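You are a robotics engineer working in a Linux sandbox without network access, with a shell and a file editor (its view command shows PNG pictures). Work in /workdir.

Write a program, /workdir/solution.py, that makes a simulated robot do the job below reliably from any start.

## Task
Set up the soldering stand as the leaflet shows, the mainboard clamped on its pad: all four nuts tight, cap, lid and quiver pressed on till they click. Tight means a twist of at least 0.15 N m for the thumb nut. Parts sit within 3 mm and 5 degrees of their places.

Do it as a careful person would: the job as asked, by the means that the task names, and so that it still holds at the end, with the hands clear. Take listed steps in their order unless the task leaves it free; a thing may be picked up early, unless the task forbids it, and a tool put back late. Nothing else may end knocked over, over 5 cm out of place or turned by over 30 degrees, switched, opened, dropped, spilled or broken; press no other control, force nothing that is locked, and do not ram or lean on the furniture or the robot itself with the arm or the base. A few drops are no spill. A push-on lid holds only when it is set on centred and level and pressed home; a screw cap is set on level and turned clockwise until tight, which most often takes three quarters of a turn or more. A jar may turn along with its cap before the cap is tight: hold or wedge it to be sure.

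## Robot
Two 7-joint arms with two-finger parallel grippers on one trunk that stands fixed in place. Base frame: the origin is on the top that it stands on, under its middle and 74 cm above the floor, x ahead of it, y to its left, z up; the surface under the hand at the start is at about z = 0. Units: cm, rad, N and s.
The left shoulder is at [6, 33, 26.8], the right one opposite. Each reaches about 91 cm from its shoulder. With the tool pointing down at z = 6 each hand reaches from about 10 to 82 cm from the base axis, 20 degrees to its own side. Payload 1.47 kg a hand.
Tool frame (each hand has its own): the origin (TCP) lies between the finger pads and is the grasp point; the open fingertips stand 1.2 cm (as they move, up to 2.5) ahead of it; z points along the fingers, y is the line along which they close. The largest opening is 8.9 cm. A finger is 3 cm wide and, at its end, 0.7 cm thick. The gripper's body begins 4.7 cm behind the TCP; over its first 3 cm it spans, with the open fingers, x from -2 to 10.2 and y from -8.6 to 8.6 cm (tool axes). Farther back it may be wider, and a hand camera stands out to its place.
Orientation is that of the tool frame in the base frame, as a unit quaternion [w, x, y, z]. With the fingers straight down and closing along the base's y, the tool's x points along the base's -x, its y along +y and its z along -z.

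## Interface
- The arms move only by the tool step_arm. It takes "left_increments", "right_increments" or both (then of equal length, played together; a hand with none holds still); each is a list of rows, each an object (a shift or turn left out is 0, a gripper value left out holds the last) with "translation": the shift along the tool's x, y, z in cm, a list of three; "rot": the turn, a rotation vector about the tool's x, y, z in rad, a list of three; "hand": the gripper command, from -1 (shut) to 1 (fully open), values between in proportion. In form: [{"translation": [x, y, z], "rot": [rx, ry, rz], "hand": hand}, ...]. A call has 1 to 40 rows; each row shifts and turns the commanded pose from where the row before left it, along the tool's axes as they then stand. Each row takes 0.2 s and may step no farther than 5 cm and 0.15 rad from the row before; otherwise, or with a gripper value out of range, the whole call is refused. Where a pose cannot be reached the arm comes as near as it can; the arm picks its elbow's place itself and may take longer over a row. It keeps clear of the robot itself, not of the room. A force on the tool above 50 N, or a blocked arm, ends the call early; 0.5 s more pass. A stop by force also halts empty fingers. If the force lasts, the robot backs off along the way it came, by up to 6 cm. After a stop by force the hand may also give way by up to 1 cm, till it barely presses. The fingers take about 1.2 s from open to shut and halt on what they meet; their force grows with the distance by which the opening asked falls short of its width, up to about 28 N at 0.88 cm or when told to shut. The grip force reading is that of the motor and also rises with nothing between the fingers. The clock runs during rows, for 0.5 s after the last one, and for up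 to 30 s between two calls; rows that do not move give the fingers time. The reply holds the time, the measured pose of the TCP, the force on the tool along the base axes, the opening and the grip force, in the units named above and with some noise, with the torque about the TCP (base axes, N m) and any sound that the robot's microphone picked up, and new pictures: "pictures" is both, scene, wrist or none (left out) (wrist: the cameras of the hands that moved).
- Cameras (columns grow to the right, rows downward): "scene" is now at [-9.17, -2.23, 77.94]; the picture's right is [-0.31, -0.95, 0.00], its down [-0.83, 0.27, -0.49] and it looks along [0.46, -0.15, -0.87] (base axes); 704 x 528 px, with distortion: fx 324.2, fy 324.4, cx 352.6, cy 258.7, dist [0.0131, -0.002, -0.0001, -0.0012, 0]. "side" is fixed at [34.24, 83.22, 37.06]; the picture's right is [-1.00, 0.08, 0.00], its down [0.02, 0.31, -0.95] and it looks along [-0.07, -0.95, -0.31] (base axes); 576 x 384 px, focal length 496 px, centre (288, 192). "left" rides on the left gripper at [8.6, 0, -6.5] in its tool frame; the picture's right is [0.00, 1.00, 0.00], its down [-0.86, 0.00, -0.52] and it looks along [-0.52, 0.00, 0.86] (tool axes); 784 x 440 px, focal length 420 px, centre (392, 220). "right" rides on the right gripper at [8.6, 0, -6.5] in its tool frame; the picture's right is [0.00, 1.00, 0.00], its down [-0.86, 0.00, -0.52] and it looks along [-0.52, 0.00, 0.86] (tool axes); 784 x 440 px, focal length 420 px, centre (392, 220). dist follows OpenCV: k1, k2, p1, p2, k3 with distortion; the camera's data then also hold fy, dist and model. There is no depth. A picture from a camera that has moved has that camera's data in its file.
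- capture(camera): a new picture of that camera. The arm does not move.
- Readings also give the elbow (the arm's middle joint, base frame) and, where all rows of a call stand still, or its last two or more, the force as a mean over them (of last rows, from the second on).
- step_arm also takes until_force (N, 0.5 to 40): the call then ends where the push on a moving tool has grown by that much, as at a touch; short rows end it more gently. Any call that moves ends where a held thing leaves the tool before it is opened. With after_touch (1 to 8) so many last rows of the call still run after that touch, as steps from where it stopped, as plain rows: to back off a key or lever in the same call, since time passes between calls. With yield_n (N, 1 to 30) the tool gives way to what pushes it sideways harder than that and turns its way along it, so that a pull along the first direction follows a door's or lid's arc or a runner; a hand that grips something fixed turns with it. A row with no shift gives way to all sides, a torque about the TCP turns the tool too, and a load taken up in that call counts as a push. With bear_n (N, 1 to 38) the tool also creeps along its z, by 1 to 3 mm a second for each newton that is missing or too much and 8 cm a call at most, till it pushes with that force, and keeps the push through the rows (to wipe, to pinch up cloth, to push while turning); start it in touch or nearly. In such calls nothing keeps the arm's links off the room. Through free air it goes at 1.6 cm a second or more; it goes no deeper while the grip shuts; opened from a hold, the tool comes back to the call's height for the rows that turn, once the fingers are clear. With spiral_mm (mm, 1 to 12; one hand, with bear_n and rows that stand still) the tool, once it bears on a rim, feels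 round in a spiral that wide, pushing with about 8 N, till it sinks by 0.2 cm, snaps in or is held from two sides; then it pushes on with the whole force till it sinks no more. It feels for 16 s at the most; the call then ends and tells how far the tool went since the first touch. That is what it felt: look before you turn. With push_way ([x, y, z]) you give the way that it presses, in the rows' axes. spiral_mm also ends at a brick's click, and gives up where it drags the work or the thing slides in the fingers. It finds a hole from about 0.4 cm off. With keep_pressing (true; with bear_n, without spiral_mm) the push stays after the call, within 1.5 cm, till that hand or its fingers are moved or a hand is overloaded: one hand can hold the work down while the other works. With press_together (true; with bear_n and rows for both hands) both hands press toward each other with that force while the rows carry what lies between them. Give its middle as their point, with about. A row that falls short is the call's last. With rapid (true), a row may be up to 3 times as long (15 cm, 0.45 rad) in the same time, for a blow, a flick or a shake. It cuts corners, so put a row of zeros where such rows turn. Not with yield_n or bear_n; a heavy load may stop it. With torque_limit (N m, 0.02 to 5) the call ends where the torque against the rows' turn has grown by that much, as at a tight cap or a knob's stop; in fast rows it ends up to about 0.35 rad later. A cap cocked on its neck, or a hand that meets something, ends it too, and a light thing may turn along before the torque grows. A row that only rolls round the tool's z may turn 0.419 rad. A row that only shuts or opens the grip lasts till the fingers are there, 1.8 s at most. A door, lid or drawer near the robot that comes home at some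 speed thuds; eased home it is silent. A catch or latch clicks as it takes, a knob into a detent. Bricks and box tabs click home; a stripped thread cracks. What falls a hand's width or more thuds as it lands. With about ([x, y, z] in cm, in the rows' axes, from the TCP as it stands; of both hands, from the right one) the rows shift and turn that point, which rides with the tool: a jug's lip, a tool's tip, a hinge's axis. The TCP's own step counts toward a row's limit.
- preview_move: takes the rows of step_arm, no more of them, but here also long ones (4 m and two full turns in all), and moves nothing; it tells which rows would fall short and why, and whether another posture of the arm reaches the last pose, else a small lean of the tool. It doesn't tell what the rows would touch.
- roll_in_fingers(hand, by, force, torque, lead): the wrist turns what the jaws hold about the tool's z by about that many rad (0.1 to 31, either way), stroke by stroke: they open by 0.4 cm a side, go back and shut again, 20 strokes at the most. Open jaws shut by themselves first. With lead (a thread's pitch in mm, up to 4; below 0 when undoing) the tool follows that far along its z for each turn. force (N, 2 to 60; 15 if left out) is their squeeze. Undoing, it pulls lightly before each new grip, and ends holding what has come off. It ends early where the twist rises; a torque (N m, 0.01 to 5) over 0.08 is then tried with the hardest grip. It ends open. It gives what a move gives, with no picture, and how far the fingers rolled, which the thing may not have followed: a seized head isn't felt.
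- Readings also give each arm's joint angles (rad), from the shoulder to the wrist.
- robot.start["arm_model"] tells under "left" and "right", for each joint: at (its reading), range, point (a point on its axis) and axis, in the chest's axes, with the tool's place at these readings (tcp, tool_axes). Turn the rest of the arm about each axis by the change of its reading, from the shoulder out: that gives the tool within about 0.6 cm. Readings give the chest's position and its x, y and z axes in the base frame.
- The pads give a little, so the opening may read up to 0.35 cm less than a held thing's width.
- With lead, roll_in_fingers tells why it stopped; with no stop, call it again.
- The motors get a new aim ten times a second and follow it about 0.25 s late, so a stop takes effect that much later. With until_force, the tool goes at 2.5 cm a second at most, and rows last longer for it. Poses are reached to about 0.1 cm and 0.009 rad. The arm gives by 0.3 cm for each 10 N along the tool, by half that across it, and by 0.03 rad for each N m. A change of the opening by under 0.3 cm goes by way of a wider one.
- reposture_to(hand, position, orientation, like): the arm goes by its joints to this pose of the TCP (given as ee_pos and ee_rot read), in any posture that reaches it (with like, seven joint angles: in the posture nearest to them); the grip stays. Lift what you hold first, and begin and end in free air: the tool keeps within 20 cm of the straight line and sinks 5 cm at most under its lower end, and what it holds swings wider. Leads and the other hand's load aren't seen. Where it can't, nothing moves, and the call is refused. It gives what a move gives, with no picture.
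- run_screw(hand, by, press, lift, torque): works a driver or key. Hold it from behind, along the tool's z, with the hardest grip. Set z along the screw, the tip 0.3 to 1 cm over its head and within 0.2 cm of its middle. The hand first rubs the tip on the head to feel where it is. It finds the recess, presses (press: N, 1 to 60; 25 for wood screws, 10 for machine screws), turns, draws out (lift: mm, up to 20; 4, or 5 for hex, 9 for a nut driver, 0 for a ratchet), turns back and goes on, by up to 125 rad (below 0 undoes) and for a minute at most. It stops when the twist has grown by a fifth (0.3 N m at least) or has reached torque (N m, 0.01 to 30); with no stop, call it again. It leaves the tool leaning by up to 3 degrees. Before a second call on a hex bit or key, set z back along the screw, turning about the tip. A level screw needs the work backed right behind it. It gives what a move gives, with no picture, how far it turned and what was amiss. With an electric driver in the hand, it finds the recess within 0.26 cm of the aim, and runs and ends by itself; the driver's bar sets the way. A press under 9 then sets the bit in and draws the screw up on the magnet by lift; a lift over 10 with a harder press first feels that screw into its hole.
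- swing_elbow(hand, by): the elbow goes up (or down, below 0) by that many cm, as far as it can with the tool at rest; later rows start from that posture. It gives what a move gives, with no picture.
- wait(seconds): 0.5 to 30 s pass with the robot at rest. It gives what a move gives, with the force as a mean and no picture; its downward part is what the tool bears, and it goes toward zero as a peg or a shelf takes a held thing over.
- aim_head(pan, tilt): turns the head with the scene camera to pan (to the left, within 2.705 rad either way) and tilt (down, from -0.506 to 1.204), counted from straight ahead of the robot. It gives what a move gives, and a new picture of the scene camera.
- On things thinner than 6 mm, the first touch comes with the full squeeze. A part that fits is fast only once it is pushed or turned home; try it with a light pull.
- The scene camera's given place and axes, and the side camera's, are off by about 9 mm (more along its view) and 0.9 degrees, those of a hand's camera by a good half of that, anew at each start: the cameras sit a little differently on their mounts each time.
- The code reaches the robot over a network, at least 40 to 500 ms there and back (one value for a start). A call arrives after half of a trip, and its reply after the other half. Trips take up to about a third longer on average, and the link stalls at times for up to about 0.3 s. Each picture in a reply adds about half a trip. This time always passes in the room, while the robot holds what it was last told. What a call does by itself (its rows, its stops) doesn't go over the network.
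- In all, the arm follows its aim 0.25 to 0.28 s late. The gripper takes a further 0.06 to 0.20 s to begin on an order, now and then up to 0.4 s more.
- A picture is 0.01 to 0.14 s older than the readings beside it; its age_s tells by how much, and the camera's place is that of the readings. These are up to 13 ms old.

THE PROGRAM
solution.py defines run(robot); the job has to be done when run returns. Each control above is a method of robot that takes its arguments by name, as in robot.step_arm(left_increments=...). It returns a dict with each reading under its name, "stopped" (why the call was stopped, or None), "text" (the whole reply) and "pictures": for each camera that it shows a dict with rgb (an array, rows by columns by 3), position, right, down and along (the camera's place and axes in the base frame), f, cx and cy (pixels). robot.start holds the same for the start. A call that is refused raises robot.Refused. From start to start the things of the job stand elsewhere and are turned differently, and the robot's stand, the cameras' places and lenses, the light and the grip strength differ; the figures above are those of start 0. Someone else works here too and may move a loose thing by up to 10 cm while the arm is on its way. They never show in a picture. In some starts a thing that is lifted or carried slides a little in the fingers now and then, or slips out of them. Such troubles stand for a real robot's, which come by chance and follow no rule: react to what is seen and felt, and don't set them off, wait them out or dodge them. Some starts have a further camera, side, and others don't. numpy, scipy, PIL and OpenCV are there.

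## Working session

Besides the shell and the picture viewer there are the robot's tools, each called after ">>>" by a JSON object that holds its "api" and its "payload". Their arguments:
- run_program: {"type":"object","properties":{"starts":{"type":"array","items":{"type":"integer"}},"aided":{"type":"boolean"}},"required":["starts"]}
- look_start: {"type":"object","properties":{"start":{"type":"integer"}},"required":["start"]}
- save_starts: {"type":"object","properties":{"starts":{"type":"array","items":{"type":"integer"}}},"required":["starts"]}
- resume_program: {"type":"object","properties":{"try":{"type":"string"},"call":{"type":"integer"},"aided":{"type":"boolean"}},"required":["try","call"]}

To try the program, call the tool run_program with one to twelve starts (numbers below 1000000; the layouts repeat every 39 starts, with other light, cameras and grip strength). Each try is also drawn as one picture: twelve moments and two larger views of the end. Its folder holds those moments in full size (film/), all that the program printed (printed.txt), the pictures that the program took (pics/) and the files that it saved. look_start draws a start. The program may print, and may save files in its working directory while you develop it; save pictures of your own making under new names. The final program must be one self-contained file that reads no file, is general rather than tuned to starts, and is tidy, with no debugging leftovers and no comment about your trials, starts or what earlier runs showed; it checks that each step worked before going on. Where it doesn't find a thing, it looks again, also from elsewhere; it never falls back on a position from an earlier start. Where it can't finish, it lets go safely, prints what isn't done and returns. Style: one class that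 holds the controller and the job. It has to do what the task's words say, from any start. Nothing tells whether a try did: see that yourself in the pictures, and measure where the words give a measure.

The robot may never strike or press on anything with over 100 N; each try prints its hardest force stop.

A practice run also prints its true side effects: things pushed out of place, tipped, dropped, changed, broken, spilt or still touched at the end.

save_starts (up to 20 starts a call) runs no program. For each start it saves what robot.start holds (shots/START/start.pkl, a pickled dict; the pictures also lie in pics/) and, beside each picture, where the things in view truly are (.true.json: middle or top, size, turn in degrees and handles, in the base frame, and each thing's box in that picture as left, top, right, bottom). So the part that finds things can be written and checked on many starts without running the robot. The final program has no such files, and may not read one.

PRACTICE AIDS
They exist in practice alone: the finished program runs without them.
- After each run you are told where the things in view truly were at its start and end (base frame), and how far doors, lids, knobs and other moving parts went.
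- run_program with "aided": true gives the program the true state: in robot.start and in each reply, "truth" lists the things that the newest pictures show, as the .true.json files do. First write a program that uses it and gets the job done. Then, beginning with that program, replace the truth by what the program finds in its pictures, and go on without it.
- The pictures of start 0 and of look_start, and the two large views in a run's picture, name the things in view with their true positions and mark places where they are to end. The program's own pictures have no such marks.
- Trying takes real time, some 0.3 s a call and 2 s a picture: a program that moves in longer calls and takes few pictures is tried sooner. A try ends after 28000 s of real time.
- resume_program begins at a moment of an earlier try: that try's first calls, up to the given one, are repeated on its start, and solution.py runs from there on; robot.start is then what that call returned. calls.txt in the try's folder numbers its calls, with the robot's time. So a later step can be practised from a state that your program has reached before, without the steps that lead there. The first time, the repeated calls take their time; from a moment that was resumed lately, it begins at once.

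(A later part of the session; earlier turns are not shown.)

```bash
cd /workdir; cat src/30_vision.py
```

```text
    # ---------------------------------------------------------------- pictures

    def view_of(self, arm, picture, width):
        """A hand camera's picture, made ready for fitting."""
        seen = frame(picture["position"], Rotation.from_matrix(
            np.transpose([picture["right"], picture["down"], picture["along"]])).as_rotvec())
        image = cv2.GaussianBlur(picture["rgb"].astype(np.float32), (0, 0), 0.7)
        tool = seen @ inverse(CAMERA_MOUNT)
        return SimpleNamespace(arm=arm, seen=seen, tool=tool, image=image,
                               colours=self.colours_of(arm, image, picture["f"] / seen[2, 3]),
                               focal=picture["f"], centre=np.array([picture["cx"], picture["cy"]]),
                               fingers=placed(fingers(width, 0.1 if arm in self.calibrated else 0.7), tool))

    def colours_of(self, arm, image, scale):
        """Red, blue, light and glint of each pixel; scale is in pixels to the cm."""
        logs = np.log(cv2.GaussianBlur(image, (0, 0), 0.6) + 1)
        tints, light = logs[..., [0, 2]] - logs[..., 1:2], logs[..., 1].copy()
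        coarse, lit = tints[4::8, 4::8], light[4::8, 4::8]
        tint = self.tint.get(arm, np.float32((-0.19, -0.19)))
        for near in (0.12, 0.07, 0.06):
            mat = (np.linalg.norm(coarse - tint, axis=-1) < near) & (lit > 3.5)
            tint = np.median(coarse[mat], axis=0) if mat.sum() > 400 else tint
        self.tint.setdefault(arm, tint)
        usual = np.median(lit[mat]) if mat.sum() > 200 else np.median(lit) - 0.3
        spread = [cv2.GaussianBlur(np.float32(layer), (0, 0), scale / 2) for layer in (mat * (lit - usual), mat)]
        level = cv2.resize(spread[0] / (spread[1] + 0.03), light.shape[::-1]) + usual
        glint = cv2.morphologyEx(light, cv2.MORPH_TOPHAT, np.ones((int(5 * scale),) * 2))
        return np.float32(np.dstack([tints - tint, light - level, glint]))

    def look(self, arm):
        """The picture that came with the arm's last move, or else a new one."""
        if arm not in (self.now.get("pictures") or {}):
            self.play(arm, [{}], pictures="wrist")
        view = self.view_of(arm, self.now["pictures"][arm], self.width(arm))
        self.offset[arm] = view.tool[:3, 3] - self.now[arm + "_ee_pos"]
        return view

    def camera(self, view):
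        return view.seen @ self.mount[view.arm]

    def pixels(self, view, points):
        local = carry(inverse(self.camera(view)), points)
        return view.focal * local[..., :2] / np.maximum(local[..., 2:], 0.5) + view.centre

    def rays(self, view, pixels):
        """The camera's place, and the ways from it through some pixels."""
        camera = self.camera(view)
        local = np.c_[(pixels - view.centre) / view.focal, np.ones(len(pixels))]
        return camera[:3, 3], unit(local @ camera[:3, :3].T)

    @staticmethod
    def inside(view, pixels, border=3):
        return (np.abs(pixels - view.centre) < view.centre - border).all(-1)

    def visible(self, view, points, solids=NOTHING):
        eye = self.camera(view)[:3, 3]
        hits = ray_hits(joined([solids, view.fingers]), eye, points - eye, 0.012).min(0)
        return (hits > 1) & self.inside(view, self.pixels(view, points))

    @staticmethod
    def sample(image, pixels):
        pixels = pixels.astype(np.float32)
        return cv2.remap(image, pixels[..., 0], pixels[..., 1], cv2.INTER_LINEAR, borderMode=cv2.BORDER_REPLICATE)

    @staticmethod
    def likenesses(colours, paint):
        """How well colours match each shade of a paint, from 0 to 1."""
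        red, blue, light, glint = np.moveaxis(colours, -1, 0)
        values = dict(red=red, blue=blue, cool=blue - red, light=light, glint=glint)
        within = [np.min([np.minimum(values[name] - low, high - values[name]) / SOFTNESS[name]
                          for name, (low, high) in ranges.items()], axis=0) for ranges in PAINTS[paint]]
        return np.clip(np.array(within) + 0.5, 0, 1)

    def likeness(self, colours, paint):
        return self.likenesses(colours, paint).max(0)

    # ------------------------------------------------------------ model fitting

    def outline(self, kind, pose, view, hidden):
        """The model's edge points that show: in its own frame, as pixels, and their ways in the picture."""
        eye = self.camera(view)[:3, 3]
        local = np.concatenate([kind.rims, flanks(kind.solids, carry(inverse(pose), eye), kind.spacing)])
        edges, own = carry_edges(pose, local), placed(kind.solids, pose)
        if hidden is None:
            shows = ray_hits(own, eye, edges[:, 0] - eye, 0.012).min(0) > 1
        else:
            shows = self.visible(view, edges[:, 0], joined([own, hidden]))
        at, ahead, aside = np.moveaxis(self.pixels(view, edges[shows, :1] + edges[shows] * [[0], [0.01], [0.01]]), 1, 0)
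        return local[shows, 0], at, unit(ahead - at), aside - at

    def match(self, kind, pose, view, hidden, reach):
        """For the model's visible edge points, the picture's edge within reach (cm) of each."""
        points, at, along, darker = self.outline(kind, pose, view, hidden)
        if len(points) == 0:
            return None
        eye, normal = self.camera(view)[:3, 3], along[:, ::-1] * [-1, 1]
        darker = np.sign((darker * normal).sum(1))
        scale = view.focal / np.median(np.linalg.norm(carry(pose, points) - eye, axis=1))
        span = max(2.0, max(reach, 0.07) * scale)
        steps = np.arange(-int(2 * span) - 3, int(2 * span) + 4) / 2
        line = at[:, None] + steps[:, None] * normal[:, None]
        profile = sum(self.sample(view.image, line + aside * along[:, None]) for aside in (-1.5, 0, 1.5)) / 3
        change, steps = profile[:, 2:] - profile[:, :-2], steps[1:-1]
        slope = np.linalg.norm(change, axis=2) * (change.sum(2) * darker[:, None] <= 0)
        peaks = (slope[:, 1:-1] >= slope[:, 2:]) & (slope[:, 1:-1] > slope[:, :-2])
        worth = peaks * slope[:, 1:-1] ** 0.7 * np.exp(-(steps[1:-1] / span) ** 2)
        best, rows = worth.argmax(1) + 1, np.arange(len(at))
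        before, top, after = (slope[rows, best + k] for k in (-1, 0, 1))
        miss = steps[best] + np.clip(0.25 * (before - after) / np.minimum(before + after - 2 * top, -1e-3), -0.5, 0.5)
        return SimpleNamespace(view=view, points=points, found=at + miss[:, None] * normal, normal=normal,
                               miss=miss, weight=np.clip((top - 1.5) / 9, 0, 1) * (worth.max(1) > 0), span=span,
                               slack=max(1.2, 0.05 * scale))

    def adjust(self, kind, pose, matches, prior=None, calibrate=False):
        """The pose, and if asked the camera's mount, that best explain the matched edges.

        A prior is a pose to stay near, and the weights of the shifts and turns from it
        along the axes of some frame.
        """
        matches = [match for match in matches if match]
        centre, axes, weights = prior or (pose, np.eye(4), np.ones(6))
        for _ in range(4 if matches else 0):
            middle = carry(pose, kind.middle)
            normal, right = np.diag([3, 3, 3, 9, 9, 9] * 2).astype(float), np.zeros(12)
            for match in matches:
                camera, points = self.camera(match.view), carry(pose, match.points)
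                local = carry(inverse(camera), points)
                miss = ((self.pixels(match.view, points) - match.found) * match.normal).sum(1)
                slant = (match.normal * local[:, :2]).sum(1) / local[:, 2]
                rate = np.c_[match.normal, -slant] * match.view.focal / local[:, 2:]
                world = rate @ camera[:3, :3].T
                rates = np.c_[world, np.cross(points - middle, world), -rate, -np.cross(local, rate)]
                trust = match.weight ** 2 / (1 + (miss / max(0.5, match.span / 4)) ** 2)
                normal += rates.T @ (rates * trust[:, None])
                right -= rates.T @ (miss * trust)
            both = np.kron(np.eye(2), axes[:3, :3])
            stiffness = both @ np.diag(weights) @ both.T
            normal[:6, :6] += stiffness
            right[:6] += stiffness @ np.r_[carry(centre, kind.middle) - middle, turn_of(centre @ inverse(pose))]
            count = 12 if calibrate else 6
            step = np.linalg.solve(normal[:count, :count], right[:count])
            pose = frame(middle + step[:3], step[3:6]) @ shifted(pose, -middle)
            if calibrate:
                arm = matches[0].view.arm
                self.mount[arm] = self.mount[arm] @ frame(step[6:9], step[9:])
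        return pose

    def fit(self, kind, pose, views, hidden=NOTHING, reaches=(0.4, 0.2, 0.1), prior=None):
        """Refine a pose on the edges; also gives the share of the model's edges that were met."""
        for reach in reaches:
            moved = self.adjust(kind, pose, [self.match(kind, pose, view, hidden, reach) for view in views], prior)
            pose = moved if kind.fold else moved @ frame(turn=-UP * yaw_of(inverse(pose) @ moved))
        matches = [self.match(kind, pose, view, hidden, 0.0) for view in views]
        met = [match.weight ** 0.5 / (1 + (match.miss / match.slack) ** 4) for match in matches if match]
        return pose, sum(one.sum() for one in met) / (sum(len(one) for one in met) + 8)

    def refit(self, kind, view, hidden, prior, nudges):
        """The best fit on one picture, begun from the prior's pose with each of some nudges along its axes."""
        expected, axes, _ = prior
        middle, best = carry(expected, kind.middle), (expected, -1.0)
        for *shift, turn in [(0, 0, 0, 0), *nudges]:
            start = frame(middle + axes[:3, :3] @ shift, axes[:3, 2] * turn) @ shifted(expected, -middle)
            pose, met = self.fit(kind, start, [view], hidden, (0.25, 0.15, 0.1, 0.07), prior)
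            best = (pose, met) if met > best[1] + 0.03 else best
            if best[1] > 0.68:
                break
        return best

    def window(self, kind, view, spot, hidden):
        """The picture round a spot, in cells: their rays, colours and the ways of their edges."""
        eye, centre = self.camera(view)[:3, 3], self.pixels(view, spot)
        cell = max(0.8, (kind.size + 0.2) * view.focal / np.linalg.norm(spot - eye) / (CELLS - 4))
        steps = np.arange(-CELLS - SLIDE, CELLS + SLIDE + 1) * cell
        grid = np.stack(np.meshgrid(steps, steps), -1) + centre
        rays = self.rays(view, grid.reshape(-1, 2))[1]
        clear = ray_hits(joined([hidden, view.fingers]), eye, rays).min(0).reshape(grid.shape[:2])
        clear[~self.inside(view, grid, 0)] = 0.0
        free = clear > np.linalg.norm(spot - eye) - 0.5
        image = self.sample(cv2.GaussianBlur(view.image, (0, 0), 0.4 * cell), grid)
        down, across = np.gradient(image, axis=(0, 1))
        ways = np.dstack([(across ** 2 - down ** 2).sum(2), 2 * (across * down).sum(2)])
        ways *= free[..., None] / (np.linalg.norm(ways, axis=2, keepdims=True) + 30 * min(cell, 3))
        colours = self.sample(view.colours, grid)
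        like = np.dstack([self.likeness(colours, paint) for paint in kind.paints])
        layers = np.dstack([cv2.GaussianBlur(ways, (0, 0), 0.7), like * free[..., None]])
        return SimpleNamespace(view=view, eye=eye, centre=centre, cell=cell, clear=clear, like=like,
                               rays=rays.reshape(*clear.shape, 3), layers=np.float32(layers))

    @staticmethod
    def render(kind, pose, eye, rays):
        """For a grid of rays: where the model is met, which paints show, and the ring round them."""
        hits = ray_hits(placed(kind.solids, pose), eye, rays.reshape(-1, 3)).reshape(-1, *rays.shape[:2])
        depth, paint = hits.min(0), kind.solids["paint"][hits.argmin(0)]
        painted = np.dstack([np.isfinite(depth) & (paint == one) for one in kind.paints])
        ring = (cv2.dilate(np.uint8(painted.any(2)), np.ones((7, 7))) > 0) & np.isinf(depth)
        return depth, painted, ring

    def overlap(self, kind, pose, windows):
        """How well the model's paint and that of the pictures cover each other."""
        common, either = 0.0, 8.0
        for window in windows:
            depth, painted, ring = self.render(kind, pose, window.eye, window.rays)
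            painted &= (depth < window.clear + 0.3)[..., None]
            common += window.like[painted].sum()
            either += painted.sum() + window.like[ring & np.isinf(window.clear), 0].sum()
        return common / either

    def slide(self, kind, pose, window):
        """How well the model agrees with a window at each small shift across it."""
        _, painted, ring = self.render(kind, pose, window.eye, window.rays[SLIDE:-SLIDE, SLIDE:-SLIDE])
        pattern = np.zeros((*ring.shape, 2 + len(kind.paints)), np.float32)
        pattern[..., 2:] = 0.7 * painted / (painted.sum() + 5)
        pattern[..., 2] -= 0.5 * ring / (ring.sum() + 5)
        _, at, along, _ = self.outline(kind, pose, window.view, None)
        u, v = np.clip(np.round((at - window.centre) / window.cell).astype(int) + CELLS, 0, 2 * CELLS).T
        ways = np.c_[along[:, 1] ** 2 - along[:, 0] ** 2, -2 * along[:, 0] * along[:, 1]]
        np.add.at(pattern[..., :2], (v, u), ways / (len(ways) + 5))
        return cv2.matchTemplate(window.layers, pattern, cv2.TM_CCORR)

    def guesses(self, kind, windows, spot, count):
        """The most likely ways for a thing to rest near a spot."""
        side = np.arange(-SLIDE + 2, SLIDE - 1) * (kind.size + 0.2) / (CELLS - 4)
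        levels = np.unique([0, 0.25, 0.5, 0.75, 1.0, kind.lies] if kind.lies else [0.0])
        shifts = np.stack(np.meshgrid(side, side, levels - kind.lies), -1).reshape(-1, 3)
        cells = [(self.pixels(one.view, spot + shifts) - one.centre) / one.cell + SLIDE for one in windows]
        unlikely = 0.04 * np.abs(shifts[:, 2])
        ranked = []
        for rest in kind.rests:
            pose = shifted(rest, (*(spot - carry(rest, kind.middle))[:2], kind.lies))
            agreement = np.mean([self.sample(self.slide(kind, pose, window), at[None])[0]
                                 for window, at in zip(windows, cells)], axis=0) - unlikely
            ranked.append((agreement.max() - 0.05 * min(tilt_of(pose), 1.5), shifted(pose, shifts[agreement.argmax()])))
        kept = []
        for _, pose in sorted(ranked, key=lambda entry: -entry[0]):
            if len(kept) < count and all(np.linalg.norm(turn_of(pose @ inverse(other))) > 0.3 for other in kept):
                kept.append(pose)
        return kept

    def judge(self, kind, guess, windows, hidden):
        """Fit a guess to the windows' pictures; gives the pose and a score from 0 to 1."""
        prior = guess, np.eye(4), np.array([0, 0, 20, 30 * kind.size ** 2, 30 * kind.size ** 2, 0])
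        pose, met = self.fit(kind, guess, [window.view for window in windows], hidden,
                             (max(0.3, kind.size / 12), 0.3, 0.15, 0.1), prior)
        hull = carry(pose, kind.hull)
        lowest = hull[:, 2].min() - self.level
        afloat = max(0.0, -0.3 - lowest, min(lowest - max(kind.lies, 1.0), distance_to(hidden, hull[::3]).min()) - 0.4)
        sunk = (distance_to(hidden, carry(pose, kind.cores)) < -0.05).mean(1).max() * (kind not in TRAYS)
        doubt = 0.2 * afloat + 0.6 * sunk + 0.03 * min(tilt_of(pose), 1.5)
        return pose, (met + self.overlap(kind, pose, windows)) / 2 - doubt

    def windows(self, kind, views, spot, hidden):
        """Windows on a spot in the few views that show it best."""
        around = spot + 0.5 * kind.size * np.array([(0, 0, 0), (1, 0, 0), (-1, 0, 0), (0, 1, 0), (0, -1, 0)])
        shares = [self.visible(view, around, NOTHING).mean() for view in views]
        views = [views[k] for k in np.argsort(shares)[::-1] if shares[k] >= max(0.3, max(shares) - 0.3)]
        views = [view for view in views if view.arm == views[0].arm or len(self.calibrated) == 2]
        return [self.window(kind, view, spot, hidden) for view in views[:3]]

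    def identify(self, kind, views, spot, hidden, tries=3, known=()):
        """The pose in which a thing of this kind fits best near a spot, and its score."""
        windows = self.windows(kind, views, spot, hidden)
        if not windows:
            return frame(spot), 0.0
        guesses = [*known, *self.guesses(kind, windows, spot, tries)]
        return max((self.judge(kind, guess, windows, hidden) for guess in guesses), key=lambda result: result[1])

    def masks(self, view, paint):
        """The pixels of each shade of a paint, and those of all its shades together."""
        masks = list(np.uint8(self.likenesses(view.colours, paint) > 0.5))
        return masks + [np.max(masks, axis=0)] * (len(masks) > 1)

    def spots(self, kind, views, hidden):
        """Places where the views show a patch of about the kind's colour and size."""
        level = kind.lies + carry(kind.rests[0], kind.middle)[2]
        found = []
        for view, mask in [(view, mask) for view in views for mask in self.masks(view, kind.paints[0])]:
            for one in joined([view.fingers, hidden]):
                outline = self.pixels(view, rims(one[None], 9.0, every=True)[:, 0])
                cv2.fillConvexPoly(mask, cv2.convexHull(np.int32(outline)), 0)
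            scale = view.focal / np.linalg.norm(self.camera(view)[2, 3] - level)
            mask = cv2.morphologyEx(mask, cv2.MORPH_CLOSE, np.ones((3, 3)))
            mask = cv2.morphologyEx(mask, cv2.MORPH_OPEN, np.ones((max(2, int(scale * min(0.4, kind.area / 40))),) * 2))
            for contour in cv2.findContours(mask, cv2.RETR_EXTERNAL, cv2.CHAIN_APPROX_SIMPLE)[0]:
                if cv2.contourArea(contour) < 8:
                    continue
                eye, rays = self.rays(view, cv2.convexHull(contour)[:, 0])
                if rays[:, 2].max() > -0.2:
                    continue
                patch = cv2.moments(np.float32(eye + rays * (level - eye[2]) / rays[:, 2:])[:, :2].copy())
                ratio = patch["m00"] / kind.area
                if 0.2 < ratio < 5.0:
                    spot = np.array([patch["m10"] / patch["m00"], patch["m01"] / patch["m00"], level])
                    if self.on_bench(spot, eye):
                        found.append((abs(np.log(ratio)), spot))
        kept = []
        for _, spot in sorted(found, key=lambda entry: entry[0]):
            if all(np.linalg.norm(spot - other) > max(1.2, 0.4 * np.sqrt(kind.area)) for other in kept):
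                kept.append(spot)
        return kept

    def on_bench(self, spot, eye):
        """Whether a spot seen from the eye is at this workplace, and no part of the room or the robot."""
        sight = spot + np.linspace(0, 1, 25)[:, None] * (eye - spot)
        return (self.room_gap(sight).min() > 1.0 and self.column_gap(sight).min() > 0.8
                and spot[0] > -2 and spot[1] < self.room.right + BENCH_WIDTH)

    def find(self, kind, views, hidden, count):
        """The best few things of a kind in the views."""
        results = [self.identify(kind, views, spot, hidden) for spot in self.spots(kind, views, hidden)[:count + 10]]
        things = []
        for pose, score in sorted(results, key=lambda result: -result[1]):
            self.note("   ", kind.name, pose[:3, 3].round(1), round(np.degrees(tilt_of(pose))), round(score, 2))
            thing = SimpleNamespace(kind=kind, pose=pose, score=score, seat=None, seen=False, misses=0, fast=False, rolled=0.0)
            apart = all(np.linalg.norm(self.middle(thing) - self.middle(other)) > (13 if kind in TRAYS else 1.1)
                        for other in things)
            if score > LIKELY and apart and self.room_gap(carry(pose, kind.hull)).min() > -1.5:
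                things.append(thing)
        return things[:count]

    @staticmethod
    def middle(thing):
        return carry(thing.pose, thing.kind.middle)

    @staticmethod
    def solids_of(things):
        return joined(placed(thing.kind.solids, thing.pose) for thing in things)
```

```bash
cd /workdir; cat src/40_survey.py src/50_plan.py
```

```text
    # ------------------------------------------------------------ looking round

    def obstacles(self, but=None, near=None):
        """Solids of all that stands on the bench, or of that near a point."""
        solids = joined([self.trays, self.racks, self.others(but)])
        if near is None:
            return solids
        size = np.hypot(np.linalg.norm(solids["half"], axis=1), solids["height"])
        return solids[np.linalg.norm(solids["pose"][:, :2, 3] - near[:2], axis=1) < size + 17]

    def hand_gap(self, poses, width, solids):
        """For each tool pose, the least distance of the hand from the bench and from some solids."""
        poses = np.reshape(poses, (-1, 4, 4))
        points = hand_points(width) @ poses[:, :3, :3].transpose(0, 2, 1) + poses[:, None, :3, 3]
        return np.minimum(distance_to(solids, points), points[..., 2] - self.level).min(1)

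    def setbacks(self, arm, poses):
        """For each tool pose, how often one much like it has not worked out."""
        counts = np.zeros(len(poses))
        for pose in (pose for whose, pose in self.shunned if whose == arm):
            counts += ((np.linalg.norm(poses[:, :3, 3] - pose[:3, 3], axis=1) < 3.0)
                       & (np.linalg.norm(poses[:, :3, :3] - pose[:3, :3], axis=(1, 2)) < 0.6))
        return counts

    def arms_for(self, point):
        """Both arms, first the one to which a point lies handier."""
        return sorted(ARMS, key=lambda arm: 7 * self.parked(arm)
                      + abs(np.linalg.norm(point[:2] - self.chains[arm].points[0, :2]) - 40))

    @staticmethod
    def aimed(point, yaw, lean, distance):
        """The tool pose whose camera looks at a point from a distance."""
        pose = hand_down((0, 0, 0), yaw, lean)
        return shifted(pose, point - carry(pose @ CAMERA_MOUNT, (0, -0.06 * distance, distance)))

    def vantages(self, arm, point, distance, count, apart, leans=(0.0, 0.5, 0.9, -0.25), but=None):
        """Some poses that the arm can take to see a point from ways well apart."""
        outward = np.arctan2(*(point - self.chains[arm].points[0])[1::-1])
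        solids, chosen = self.obstacles(but, point), []
        for lean, more in [(lean, more) for more in (0, 6, 14) for lean in leans]:
            for turn in (1.9, 4.4, 3.14, 0.9, 5.4, 2.5, 3.8, 1.4, 4.9, 0.4, 5.9):
                pose = self.aimed(point, outward + turn + np.pi, lean, distance + more)
                eye = (pose @ CAMERA_MOUNT)[:3, 3]
                if (all(apart(pose @ CAMERA_MOUNT, other @ CAMERA_MOUNT) for other in chosen)
                        and not self.setbacks(arm, pose[None])[0]
                        and self.on_bench(point + UP, eye) and ray_hits(solids, eye, point[None] + UP - eye).min(initial=9) > 0.9
                        and self.hand_gap([pose, self.overhead(arm, pose)], OPEN, self.obstacles(near=point)).min() > 2.0
                        and self.posture(arm, [self.overhead(arm, pose), pose])[1] > 0.8):
                    chosen.append(pose)
                    if len(chosen) == count:
                        return chosen
        return chosen

    def views_from(self, arm, poses):
        if poses and self.width(arm) < OPEN - 0.5 and not len(self.load[arm]):
            self.rise(arm)
            self.grip(arm, OPEN)
        return [self.look(arm) for pose in poses if self.travel(arm, pose, pictures="wrist")]

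    def views_on(self, point, but=None, distance=21.0):
        """Two close views of a point, or as many as can be had."""
        def apart(one, other):
            return one[:3, 2] @ other[:3, 2] < 0.82

        views = []
        for arm in self.arms_for(point):
            poses = self.vantages(arm, point, distance, 2, apart, but=but)
            views += self.views_from(arm, poses[:2 - len(views)])
            if len(views) == 2:
                break
        return views

    def sweep(self, aside=0.0):
        """Pictures straight down from high up, along the whole workplace."""
        views = []
        for y in self.room.right + np.linspace(18, BENCH_WIDTH - 4, 7):
            point = np.array([self.room.back - 41 + aside, y, 0.0])
            for arm in self.arms_for(point) if abs(y) > 15 else [ARMS[int(y < 0)], ARMS[int(y >= 0)]]:
                got = self.views_from(arm, [self.aimed(point, np.pi / 2, CAMERA_LEAN, 46.0)])
                views += got
                if got:
                    break
        return views

    def map_mat(self, views):
        """Let the hand cameras' view of the mat, and so of the room, replace the head's."""
        seen, mat = np.zeros((2, *self.mat.shape), bool)
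        for view in views:
            shows = self.visible(view, FLOOR.reshape(-1, 3)).reshape(mat.shape)
            seen |= shows
            mat |= shows & (self.likeness(self.sample(view.colours, self.pixels(view, FLOOR)), "mat") > 0.5)
        self.mat = np.where(seen, ndimage.binary_opening(mat, np.ones((3, 3))), self.mat)
        self.room = self.room_from(self.mat)

    def calibrate(self, arm):
        """Find how a hand's camera sits on its mount, from pictures of the base taken at many angles."""
        def apart(one, other):
            return np.linalg.norm(turn_of(one @ inverse(other))) > 0.85

        middle = self.middle(self.base)
        poses = self.vantages(arm, middle, 23.0, 4, apart, leans=(0.0, 0.3))
        poses += self.vantages(arm, middle, 25.0, 6 - len(poses), apart, leans=(1.0, 0.7))
        outward = np.arctan2(*(middle - self.chains[arm].points[0])[1::-1])
        poses.sort(key=lambda pose: (np.arctan2(pose[1, 0], pose[0, 0]) - outward + np.pi) % (2 * np.pi))
        return self.solve_mount(self.views_from(arm, poses))

    def solve_mount(self, views):
        pose, loose = self.base.pose, (self.base.pose, np.eye(4), np.array([0, 0, 10, 2e4, 2e4, 0]))
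        fits = [self.fit(BASE, pose, [view], reaches=(1.8, 1.4, 1.0, 0.6, 0.4, 0.2, 0.1), prior=loose) for view in views]
        matches = [self.match(BASE, own, view, NOTHING, 0.1) for view, (own, met) in zip(views, fits) if met > 0.45]
        self.note("calibration", [round(met, 2) for _, met in fits])
        if len(matches) < 3:
            return False
        for span in (60.0, 12.0, 4.0):
            for match in matches:
                match.span = span
            pose = self.adjust(BASE, pose, matches, calibrate=True)
        for reach in (0.3, 0.15, 0.1):
            pose = self.adjust(BASE, pose, [self.match(BASE, pose, view, NOTHING, reach) for view in views], calibrate=True)
        met = self.fit(BASE, pose, views, reaches=())[1]
        self.note(views[0].arm, "mount", self.mount[views[0].arm][:3, 3].round(2), turn_of(self.mount[views[0].arm]).round(4),
                  "base", pose[:3, 3].round(3), turn_of(pose).round(4), round(met, 2))
        if met > 0.5:
            self.level = (pose[2, 3] + self.level * len(self.calibrated)) / (1 + len(self.calibrated))
            self.base.pose = laid_flat(pose, self.level)
            self.calibrated.add(views[0].arm)
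        return met > 0.5

    def take_stock(self, views):
        """Find the trays and the parts in the views of a sweep."""
        for kind in KINDS[1:]:
            hidden = self.solids_of(self.things)
            for thing in self.find(kind, views, hidden, kind.count):
                if kind in TRAYS:
                    fits = [(*self.identify(tray, views, self.middle(thing), hidden), tray) for tray in TRAYS]
                    pose, _, tray = max(fits, key=lambda fit: fit[1])
                    self.trays = joined([self.trays, placed(tray.solids, laid_flat(pose, self.level))])
                else:
                    self.things.append(thing)
                    if thing.score > SURE and carry(thing.pose, kind.hull)[:, 2].min() > kind.lies - 0.4:
                        self.racks = joined([self.racks, placed(kind.rack, thing.pose)])

    def level_under(self, point):
        """The height of the mat or the tray under a point."""
        return TRAY_TOP if distance_to(self.trays, np.r_[point[:2], self.level + TRAY_TOP / 2]) < 0 else 0.0

    def settled(self, kind, pose):
        """A fitted pose, laid flat where it is nearly so, and turned to show its tilt about its own y."""
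        if kind.reversible and pose[2, 2] < 0:
            pose = pose @ kind.same[len(kind.same) // 2]
        lowest = kind.hull[:, 2].min()
        for level in [self.level_under(pose[:3, 3])] + [kind.lies] * bool(len(kind.rack)):
            if kind.size * tilt_of(pose) < 0.22 and abs(pose[2, 3] + lowest - level - self.level) < 0.25:
                return laid_flat(pose, self.level + level - lowest)
        return pose if kind.fold else pose @ frame(turn=UP * np.arctan2(pose[2, 1], pose[2, 0]))

    def others(self, thing):
        return self.solids_of(other for other in self.things if other is not thing and other is not self.held)

    def forget(self, thing):
        self.things = [other for other in self.things if other is not thing]

    def relocate(self, thing, pose):
        """Note a thing's new pose; the base takes along what is seated on it."""
        for other in self.things if thing is self.base else ():
            if other.seat:
                other.pose = pose @ inverse(thing.pose) @ other.pose
        thing.pose = pose

    def locate(self, thing):
        """Look closely at where a thing should be, and round about; tells whether it was found."""
        kind, pose = thing.kind, thing.pose
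        hidden = NOTHING if thing is self.base else self.solids_of(
            other for other in self.things if other is not thing and (other.seen or other.score > max(SURE, thing.score)))
        for _ in range(2):
            middle = carry(pose, kind.middle)
            views = self.views_on(middle, thing, max(21.0, 2.2 * kind.size))
            pose, thing.score = self.identify(kind, views, middle, hidden, tries=5, known=[pose])
            self.note("locate", kind.name, pose[:3, 3].round(2), round(np.degrees(tilt_of(pose))), round(thing.score, 2))
            if thing.score > SURE:
                self.relocate(thing, self.settled(kind, pose))
                thing.seen, own = True, self.solids_of([thing])
                self.things = [other for other in self.things if other.seen
                               or (distance_to(own, carry(other.pose, other.kind.cores)) < 0).mean(1).max() < 0.2]
                return True
            nearby = self.find(kind, views, hidden, 1)
            if not nearby or nearby[0].score < SURE - 0.1:
                break
            pose = nearby[0].pose
        return False

    def check_neighbours(self, thing):
        """Look closely at what seems to be in a thing's way, and forget what is not there."""
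        for other in list(self.things):
            near = np.linalg.norm(self.middle(other) - self.middle(thing)) < thing.kind.size + other.kind.size + 5
            if near and other is not thing and other is not self.base and not other.seat and not self.locate(other):
                self.forget(other)

    def find_base(self):
        """Look for the base where it was, or else all over the workplace."""
        if self.locate(self.base):
            return True
        for aside in SWEEPS:
            for found in self.find(BASE, self.sweep(aside), NOTHING, 1):
                self.relocate(self.base, found.pose)
                if self.locate(self.base):
                    return True
        return False

    def seek(self, seat):
        """A loose part for a seat, looked at closely; None if several sweeps show none."""
        kind, place = seat.kind, self.seat_pose(seat)[:3, 3]
        for aside in (None, *SWEEPS):
            if aside is None:
                guesses = [thing for thing in self.things if thing.kind is kind and thing.seat is None]
            else:
                sure = self.solids_of(thing for thing in self.things if thing.seat or thing.score > SURE + 0.1)
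                guesses = self.find(kind, self.sweep(aside), sure, 4)
            for thing in sorted(guesses, key=lambda thing: 0.2 * thing.misses - thing.score
                                - 9 * (np.linalg.norm(thing.pose[:3, 3] - place) < kind.size + 2)):
                self.forget(thing)
                if self.locate(thing):
                    self.things.append(thing)
                    return thing
        return None

    # --------------------------------------------------------- planning grasps

    @staticmethod
    def holds(kind, any_way):
        """Ways to hold a part, best first: their cost, the grip's width and the tool's pose in the part's frame."""
        found = []
        for rank, grip in enumerate(kind.grips):
            leans, offsets, reaches = grip.leans, grip.offsets, grip.reaches
            if any_way:
                leans, offsets = range(-180, 180, 10), (0.0, 0.7, -0.7, 1.1, -1.1)
                reaches = sorted({*reaches, 0.4, 0.7} - {0.0}, reverse=True)
            for lean, offset, reach in product(leans, offsets, reaches):
                hold = (hand_down(UP * grip.height, grip.spin, np.radians(lean))
                        @ frame((-offset, 0, reach - fingertip(grip.width))))
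                cost = 0.4 * abs(offset) + 1.5 * (reaches[0] - reach) + 0.15 * rank
                found.append((cost + (0 if any_way else 0.15 * leans.index(lean)), grip.width, hold))
        return sorted(found, key=lambda entry: entry[0])

    def pose_costs(self, poses, widths, solids, need=0.07):
        """What speaks against each tool pose: its slant and a lack of room for the hand; inf if there is none."""
        costs = np.full(len(poses), np.inf)
        slant = np.arccos(np.clip(-poses[:, 2, 2], -1, 1))
        fair = np.flatnonzero((slant < 1.33) & (np.abs(poses[:, 2, 1]) < 0.55) & (poses[:, 2, 0] > -0.6))
        for width, above in [*product(widths, [0.0]), *product([max(widths)], (2.0, HOVER))]:
            if len(fair):
                fair = fair[self.hand_gap(frame(above * UP) @ poses[fair], width, solids) > need]
        if len(fair):
            room = self.hand_gap(frame(0.3 * UP) @ poses[fair], max(widths), solids)
            costs[fair] = 1.5 * slant[fair] + 2 * np.abs(poses[fair, 2, 1]) + 4 * np.maximum(0, 0.4 - room)
        return costs

    def handiest(self, arm, poses, costs, lift, known):
        """The cheapest of some tool poses that the arm can take, coming from lift off it: its cost and index."""
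        outward = poses[:, :2, 3] - self.chains[arm].points[0, :2]
        costs = (costs + 3 * self.setbacks(arm, poses) + 0.15 * (1 - (poses[:, :2, 0] * unit(outward)).sum(1))
                 + 0.04 * np.maximum(0, np.linalg.norm(outward, axis=1) - 52))
        balls = HAND_BALLS[:, :3] @ poses[:, :3, :3].transpose(0, 2, 1) + poses[:, None, :3, 3]
        gaps = np.minimum(self.column_gap(balls, SELF_MARGINS[arm]), self.room_gap(balls)) - HAND_BALLS[:, 3]
        costs[gaps.min(1) < 0.6] = np.inf
        best = np.inf, None
        for k in np.argsort(costs):
            if costs[k] >= best[0]:
                break
            key = (arm, *np.round(poses[k, :3, 3] / 2.5), *np.round(poses[k, :3, :3].ravel() * 12))
            if key not in known:
                hover = shifted(poses[k], lift)
                known[key] = self.posture(arm, [self.overhead(arm, hover), hover, poses[k]])[1]
            if known[key] > 0.6:
                best = min(best, (costs[k] + 0.4 * max(0.0, 1.5 - known[key]), k))
        return best

    def put_costs(self, thing, seat, puts, width, need=0.07):
        """As pose_costs, for letting go of a thing in a seat or, with none, on the mat."""
        lifted = frame(UP * (seat.drop if seat else 0.2)) @ puts
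        return self.pose_costs(lifted, (width, width + 0.8), self.obstacles(thing, puts[0, :3, 3]), need)

    def lead_in(self, seat):
        """From where a part ends to where it is sighted before it goes there."""
        return UP * HOVER if seat is None else self.seat_pose(seat)[:3, 2] * (seat.entry + 1.5)

    def plan(self, thing, seat, goals, arms, any_way=False):
        """The best way to take a thing with one hand and put it down, or None.

        goals gives the poses it may end in, and their costs, for an arm and a way to hold it.
        """
        kind, best, known = thing.kind, None, {}
        starts = thing.pose @ kind.same
        here = self.obstacles(thing, self.middle(thing))
        for cost, width, hold in self.holds(kind, any_way):
            if best and cost >= best.cost - 0.3:
                break
            picks = starts @ hold
            openings = [(self.pose_costs(picks, (width, width + play), here) + 0.5 * (1.4 - play), width + play)
                        for play in (1.4, 0.7)]
            pick_costs = np.min([costs for costs, _ in openings], axis=0)
            for rank, arm in enumerate(arms):
                least, limit = cost + 0.1 * rank, best.cost if best else np.inf
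                if least + pick_costs.min() >= limit:
                    continue
                pick_cost, i = self.handiest(arm, picks, pick_costs, UP * HOVER, known)
                if least + pick_cost >= limit:
                    continue
                for ends, extra in goals(arm, hold):
                    costs = extra + self.put_costs(thing, seat, ends @ hold, width)
                    put_cost, j = self.handiest(arm, ends @ hold, costs, self.lead_in(seat), known)
                    if least + pick_cost + put_cost < limit:
                        best = SimpleNamespace(cost=least + pick_cost + put_cost, arm=arm, seat=seat, width=width,
                                               opening=min(openings, key=lambda entry: entry[0][i])[1],
                                               start=starts[i], hold=hold, end=ends[j])
                        break
        return best

    def seat_pose(self, seat):
        return self.base.pose @ seat.pose

    def seat_poses(self, seat):
        return self.seat_pose(seat) @ spins(seat.kind.fold or 24)

    def hands_for(self, thing):
        return [arm for arm in self.arms_for(self.middle(thing)) if arm in self.calibrated]

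    def plan_direct(self, thing, seat):
        return self.plan(thing, seat, lambda arm, hold: [(self.seat_poses(seat), 0.0)], self.hands_for(thing))

    def best_end(self, thing, seat, arm, width, hold, need=0.07):
        """The cost of bringing a part, held in some way, into its seat, and how it is then turned."""
        ends = self.seat_poses(seat)
        costs = self.put_costs(thing, seat, ends @ hold, width, need)
        cost, best = self.handiest(arm, ends @ hold, costs, self.lead_in(seat), {})
        return cost, None if best is None else ends[best]

    def server(self, thing, seat):
        """The arm that can best put a part into its seat."""
        return min(self.hands_for(thing), key=lambda arm: min(
            cost + self.best_end(thing, seat, arm, width, hold)[0] for cost, width, hold in self.holds(thing.kind, False)[:12]))

    def free_spots(self, thing, arms):
        """Bare places on the mat that some arms reach with ease, best first."""
        room = np.minimum(ndimage.distance_transform_edt(self.mat) * 0.5,
                          distance_to(self.obstacles(thing), FLOOR))[::2, ::2].ravel()
        spots = FLOOR[::2, ::2].reshape(-1, 3)
        spans = np.array([np.linalg.norm(spots[:, :2] - self.chains[arm].points[0, :2], axis=1) for arm in arms])
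        costs = np.maximum(0, np.abs(spans - 44) - 8).sum(0) + 5 * np.maximum(0, spans - 62).sum(0)
        costs += 4 * np.maximum(0, thing.kind.size + 5.5 - room) + 0.05 * np.linalg.norm(spots - self.middle(thing), axis=1)
        costs += 3 * np.maximum(0, 16 - np.minimum(self.room_gap(spots), self.column_gap(spots)))
        costs[(room < thing.kind.size + 1.2) | (spots[:, 0] < 12)] = np.inf
        kept = []
        for k in np.argsort(costs)[:1500]:
            if np.isfinite(costs[k]) and all(np.linalg.norm(spots[k] - spot) > 7 for spot in kept):
                kept.append(spots[k] + self.level * UP)
        return kept[:3]

    def plan_detour(self, thing, seat):
        """A way to stand a thing on the bare mat or, failing that, to lay it there on its side or as it lies."""
        kind, server = thing.kind, self.server(thing, seat)
        spots = {arm: self.free_spots(thing, (arm, server)) for arm in self.calibrated}

        def tipped(tilts):
            return lambda hold: [(frame(turn=np.radians(tilt) * hold[:3, 1]), cost) for tilt, cost in tilts]

        def goals(attitudes, arm, hold):
            rests, costs = zip(*attitudes(hold))
            rests = [shifted(rest, -np.r_[carry(rest, kind.middle)[:2], carry(rest, kind.hull)[:, 2].min()]) for rest in rests]
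            return [(np.concatenate([frame(spot) @ spins(12) @ rest for rest in rests]), np.repeat(costs, 12))
                    for spot in spots[arm]]

        upright = tipped([(tilt, abs(tilt) / 12) for tilt in (0, 10, -10, 20, -20) + (30, -30) * (kind is SPACER)])
        first = tipped([(90, 0.0), (-90, 0.0)]) if kind is IRON or tilt_of(thing.pose) > 2.0 else upright
        for attitudes in (first, lambda hold: [(thing.pose @ same, 0.0) for same in kind.same[::4]]):
            plan = self.plan(thing, None, lambda arm, hold: goals(attitudes, arm, hold), self.hands_for(thing), True)
            if plan:
                return plan
        return None
```

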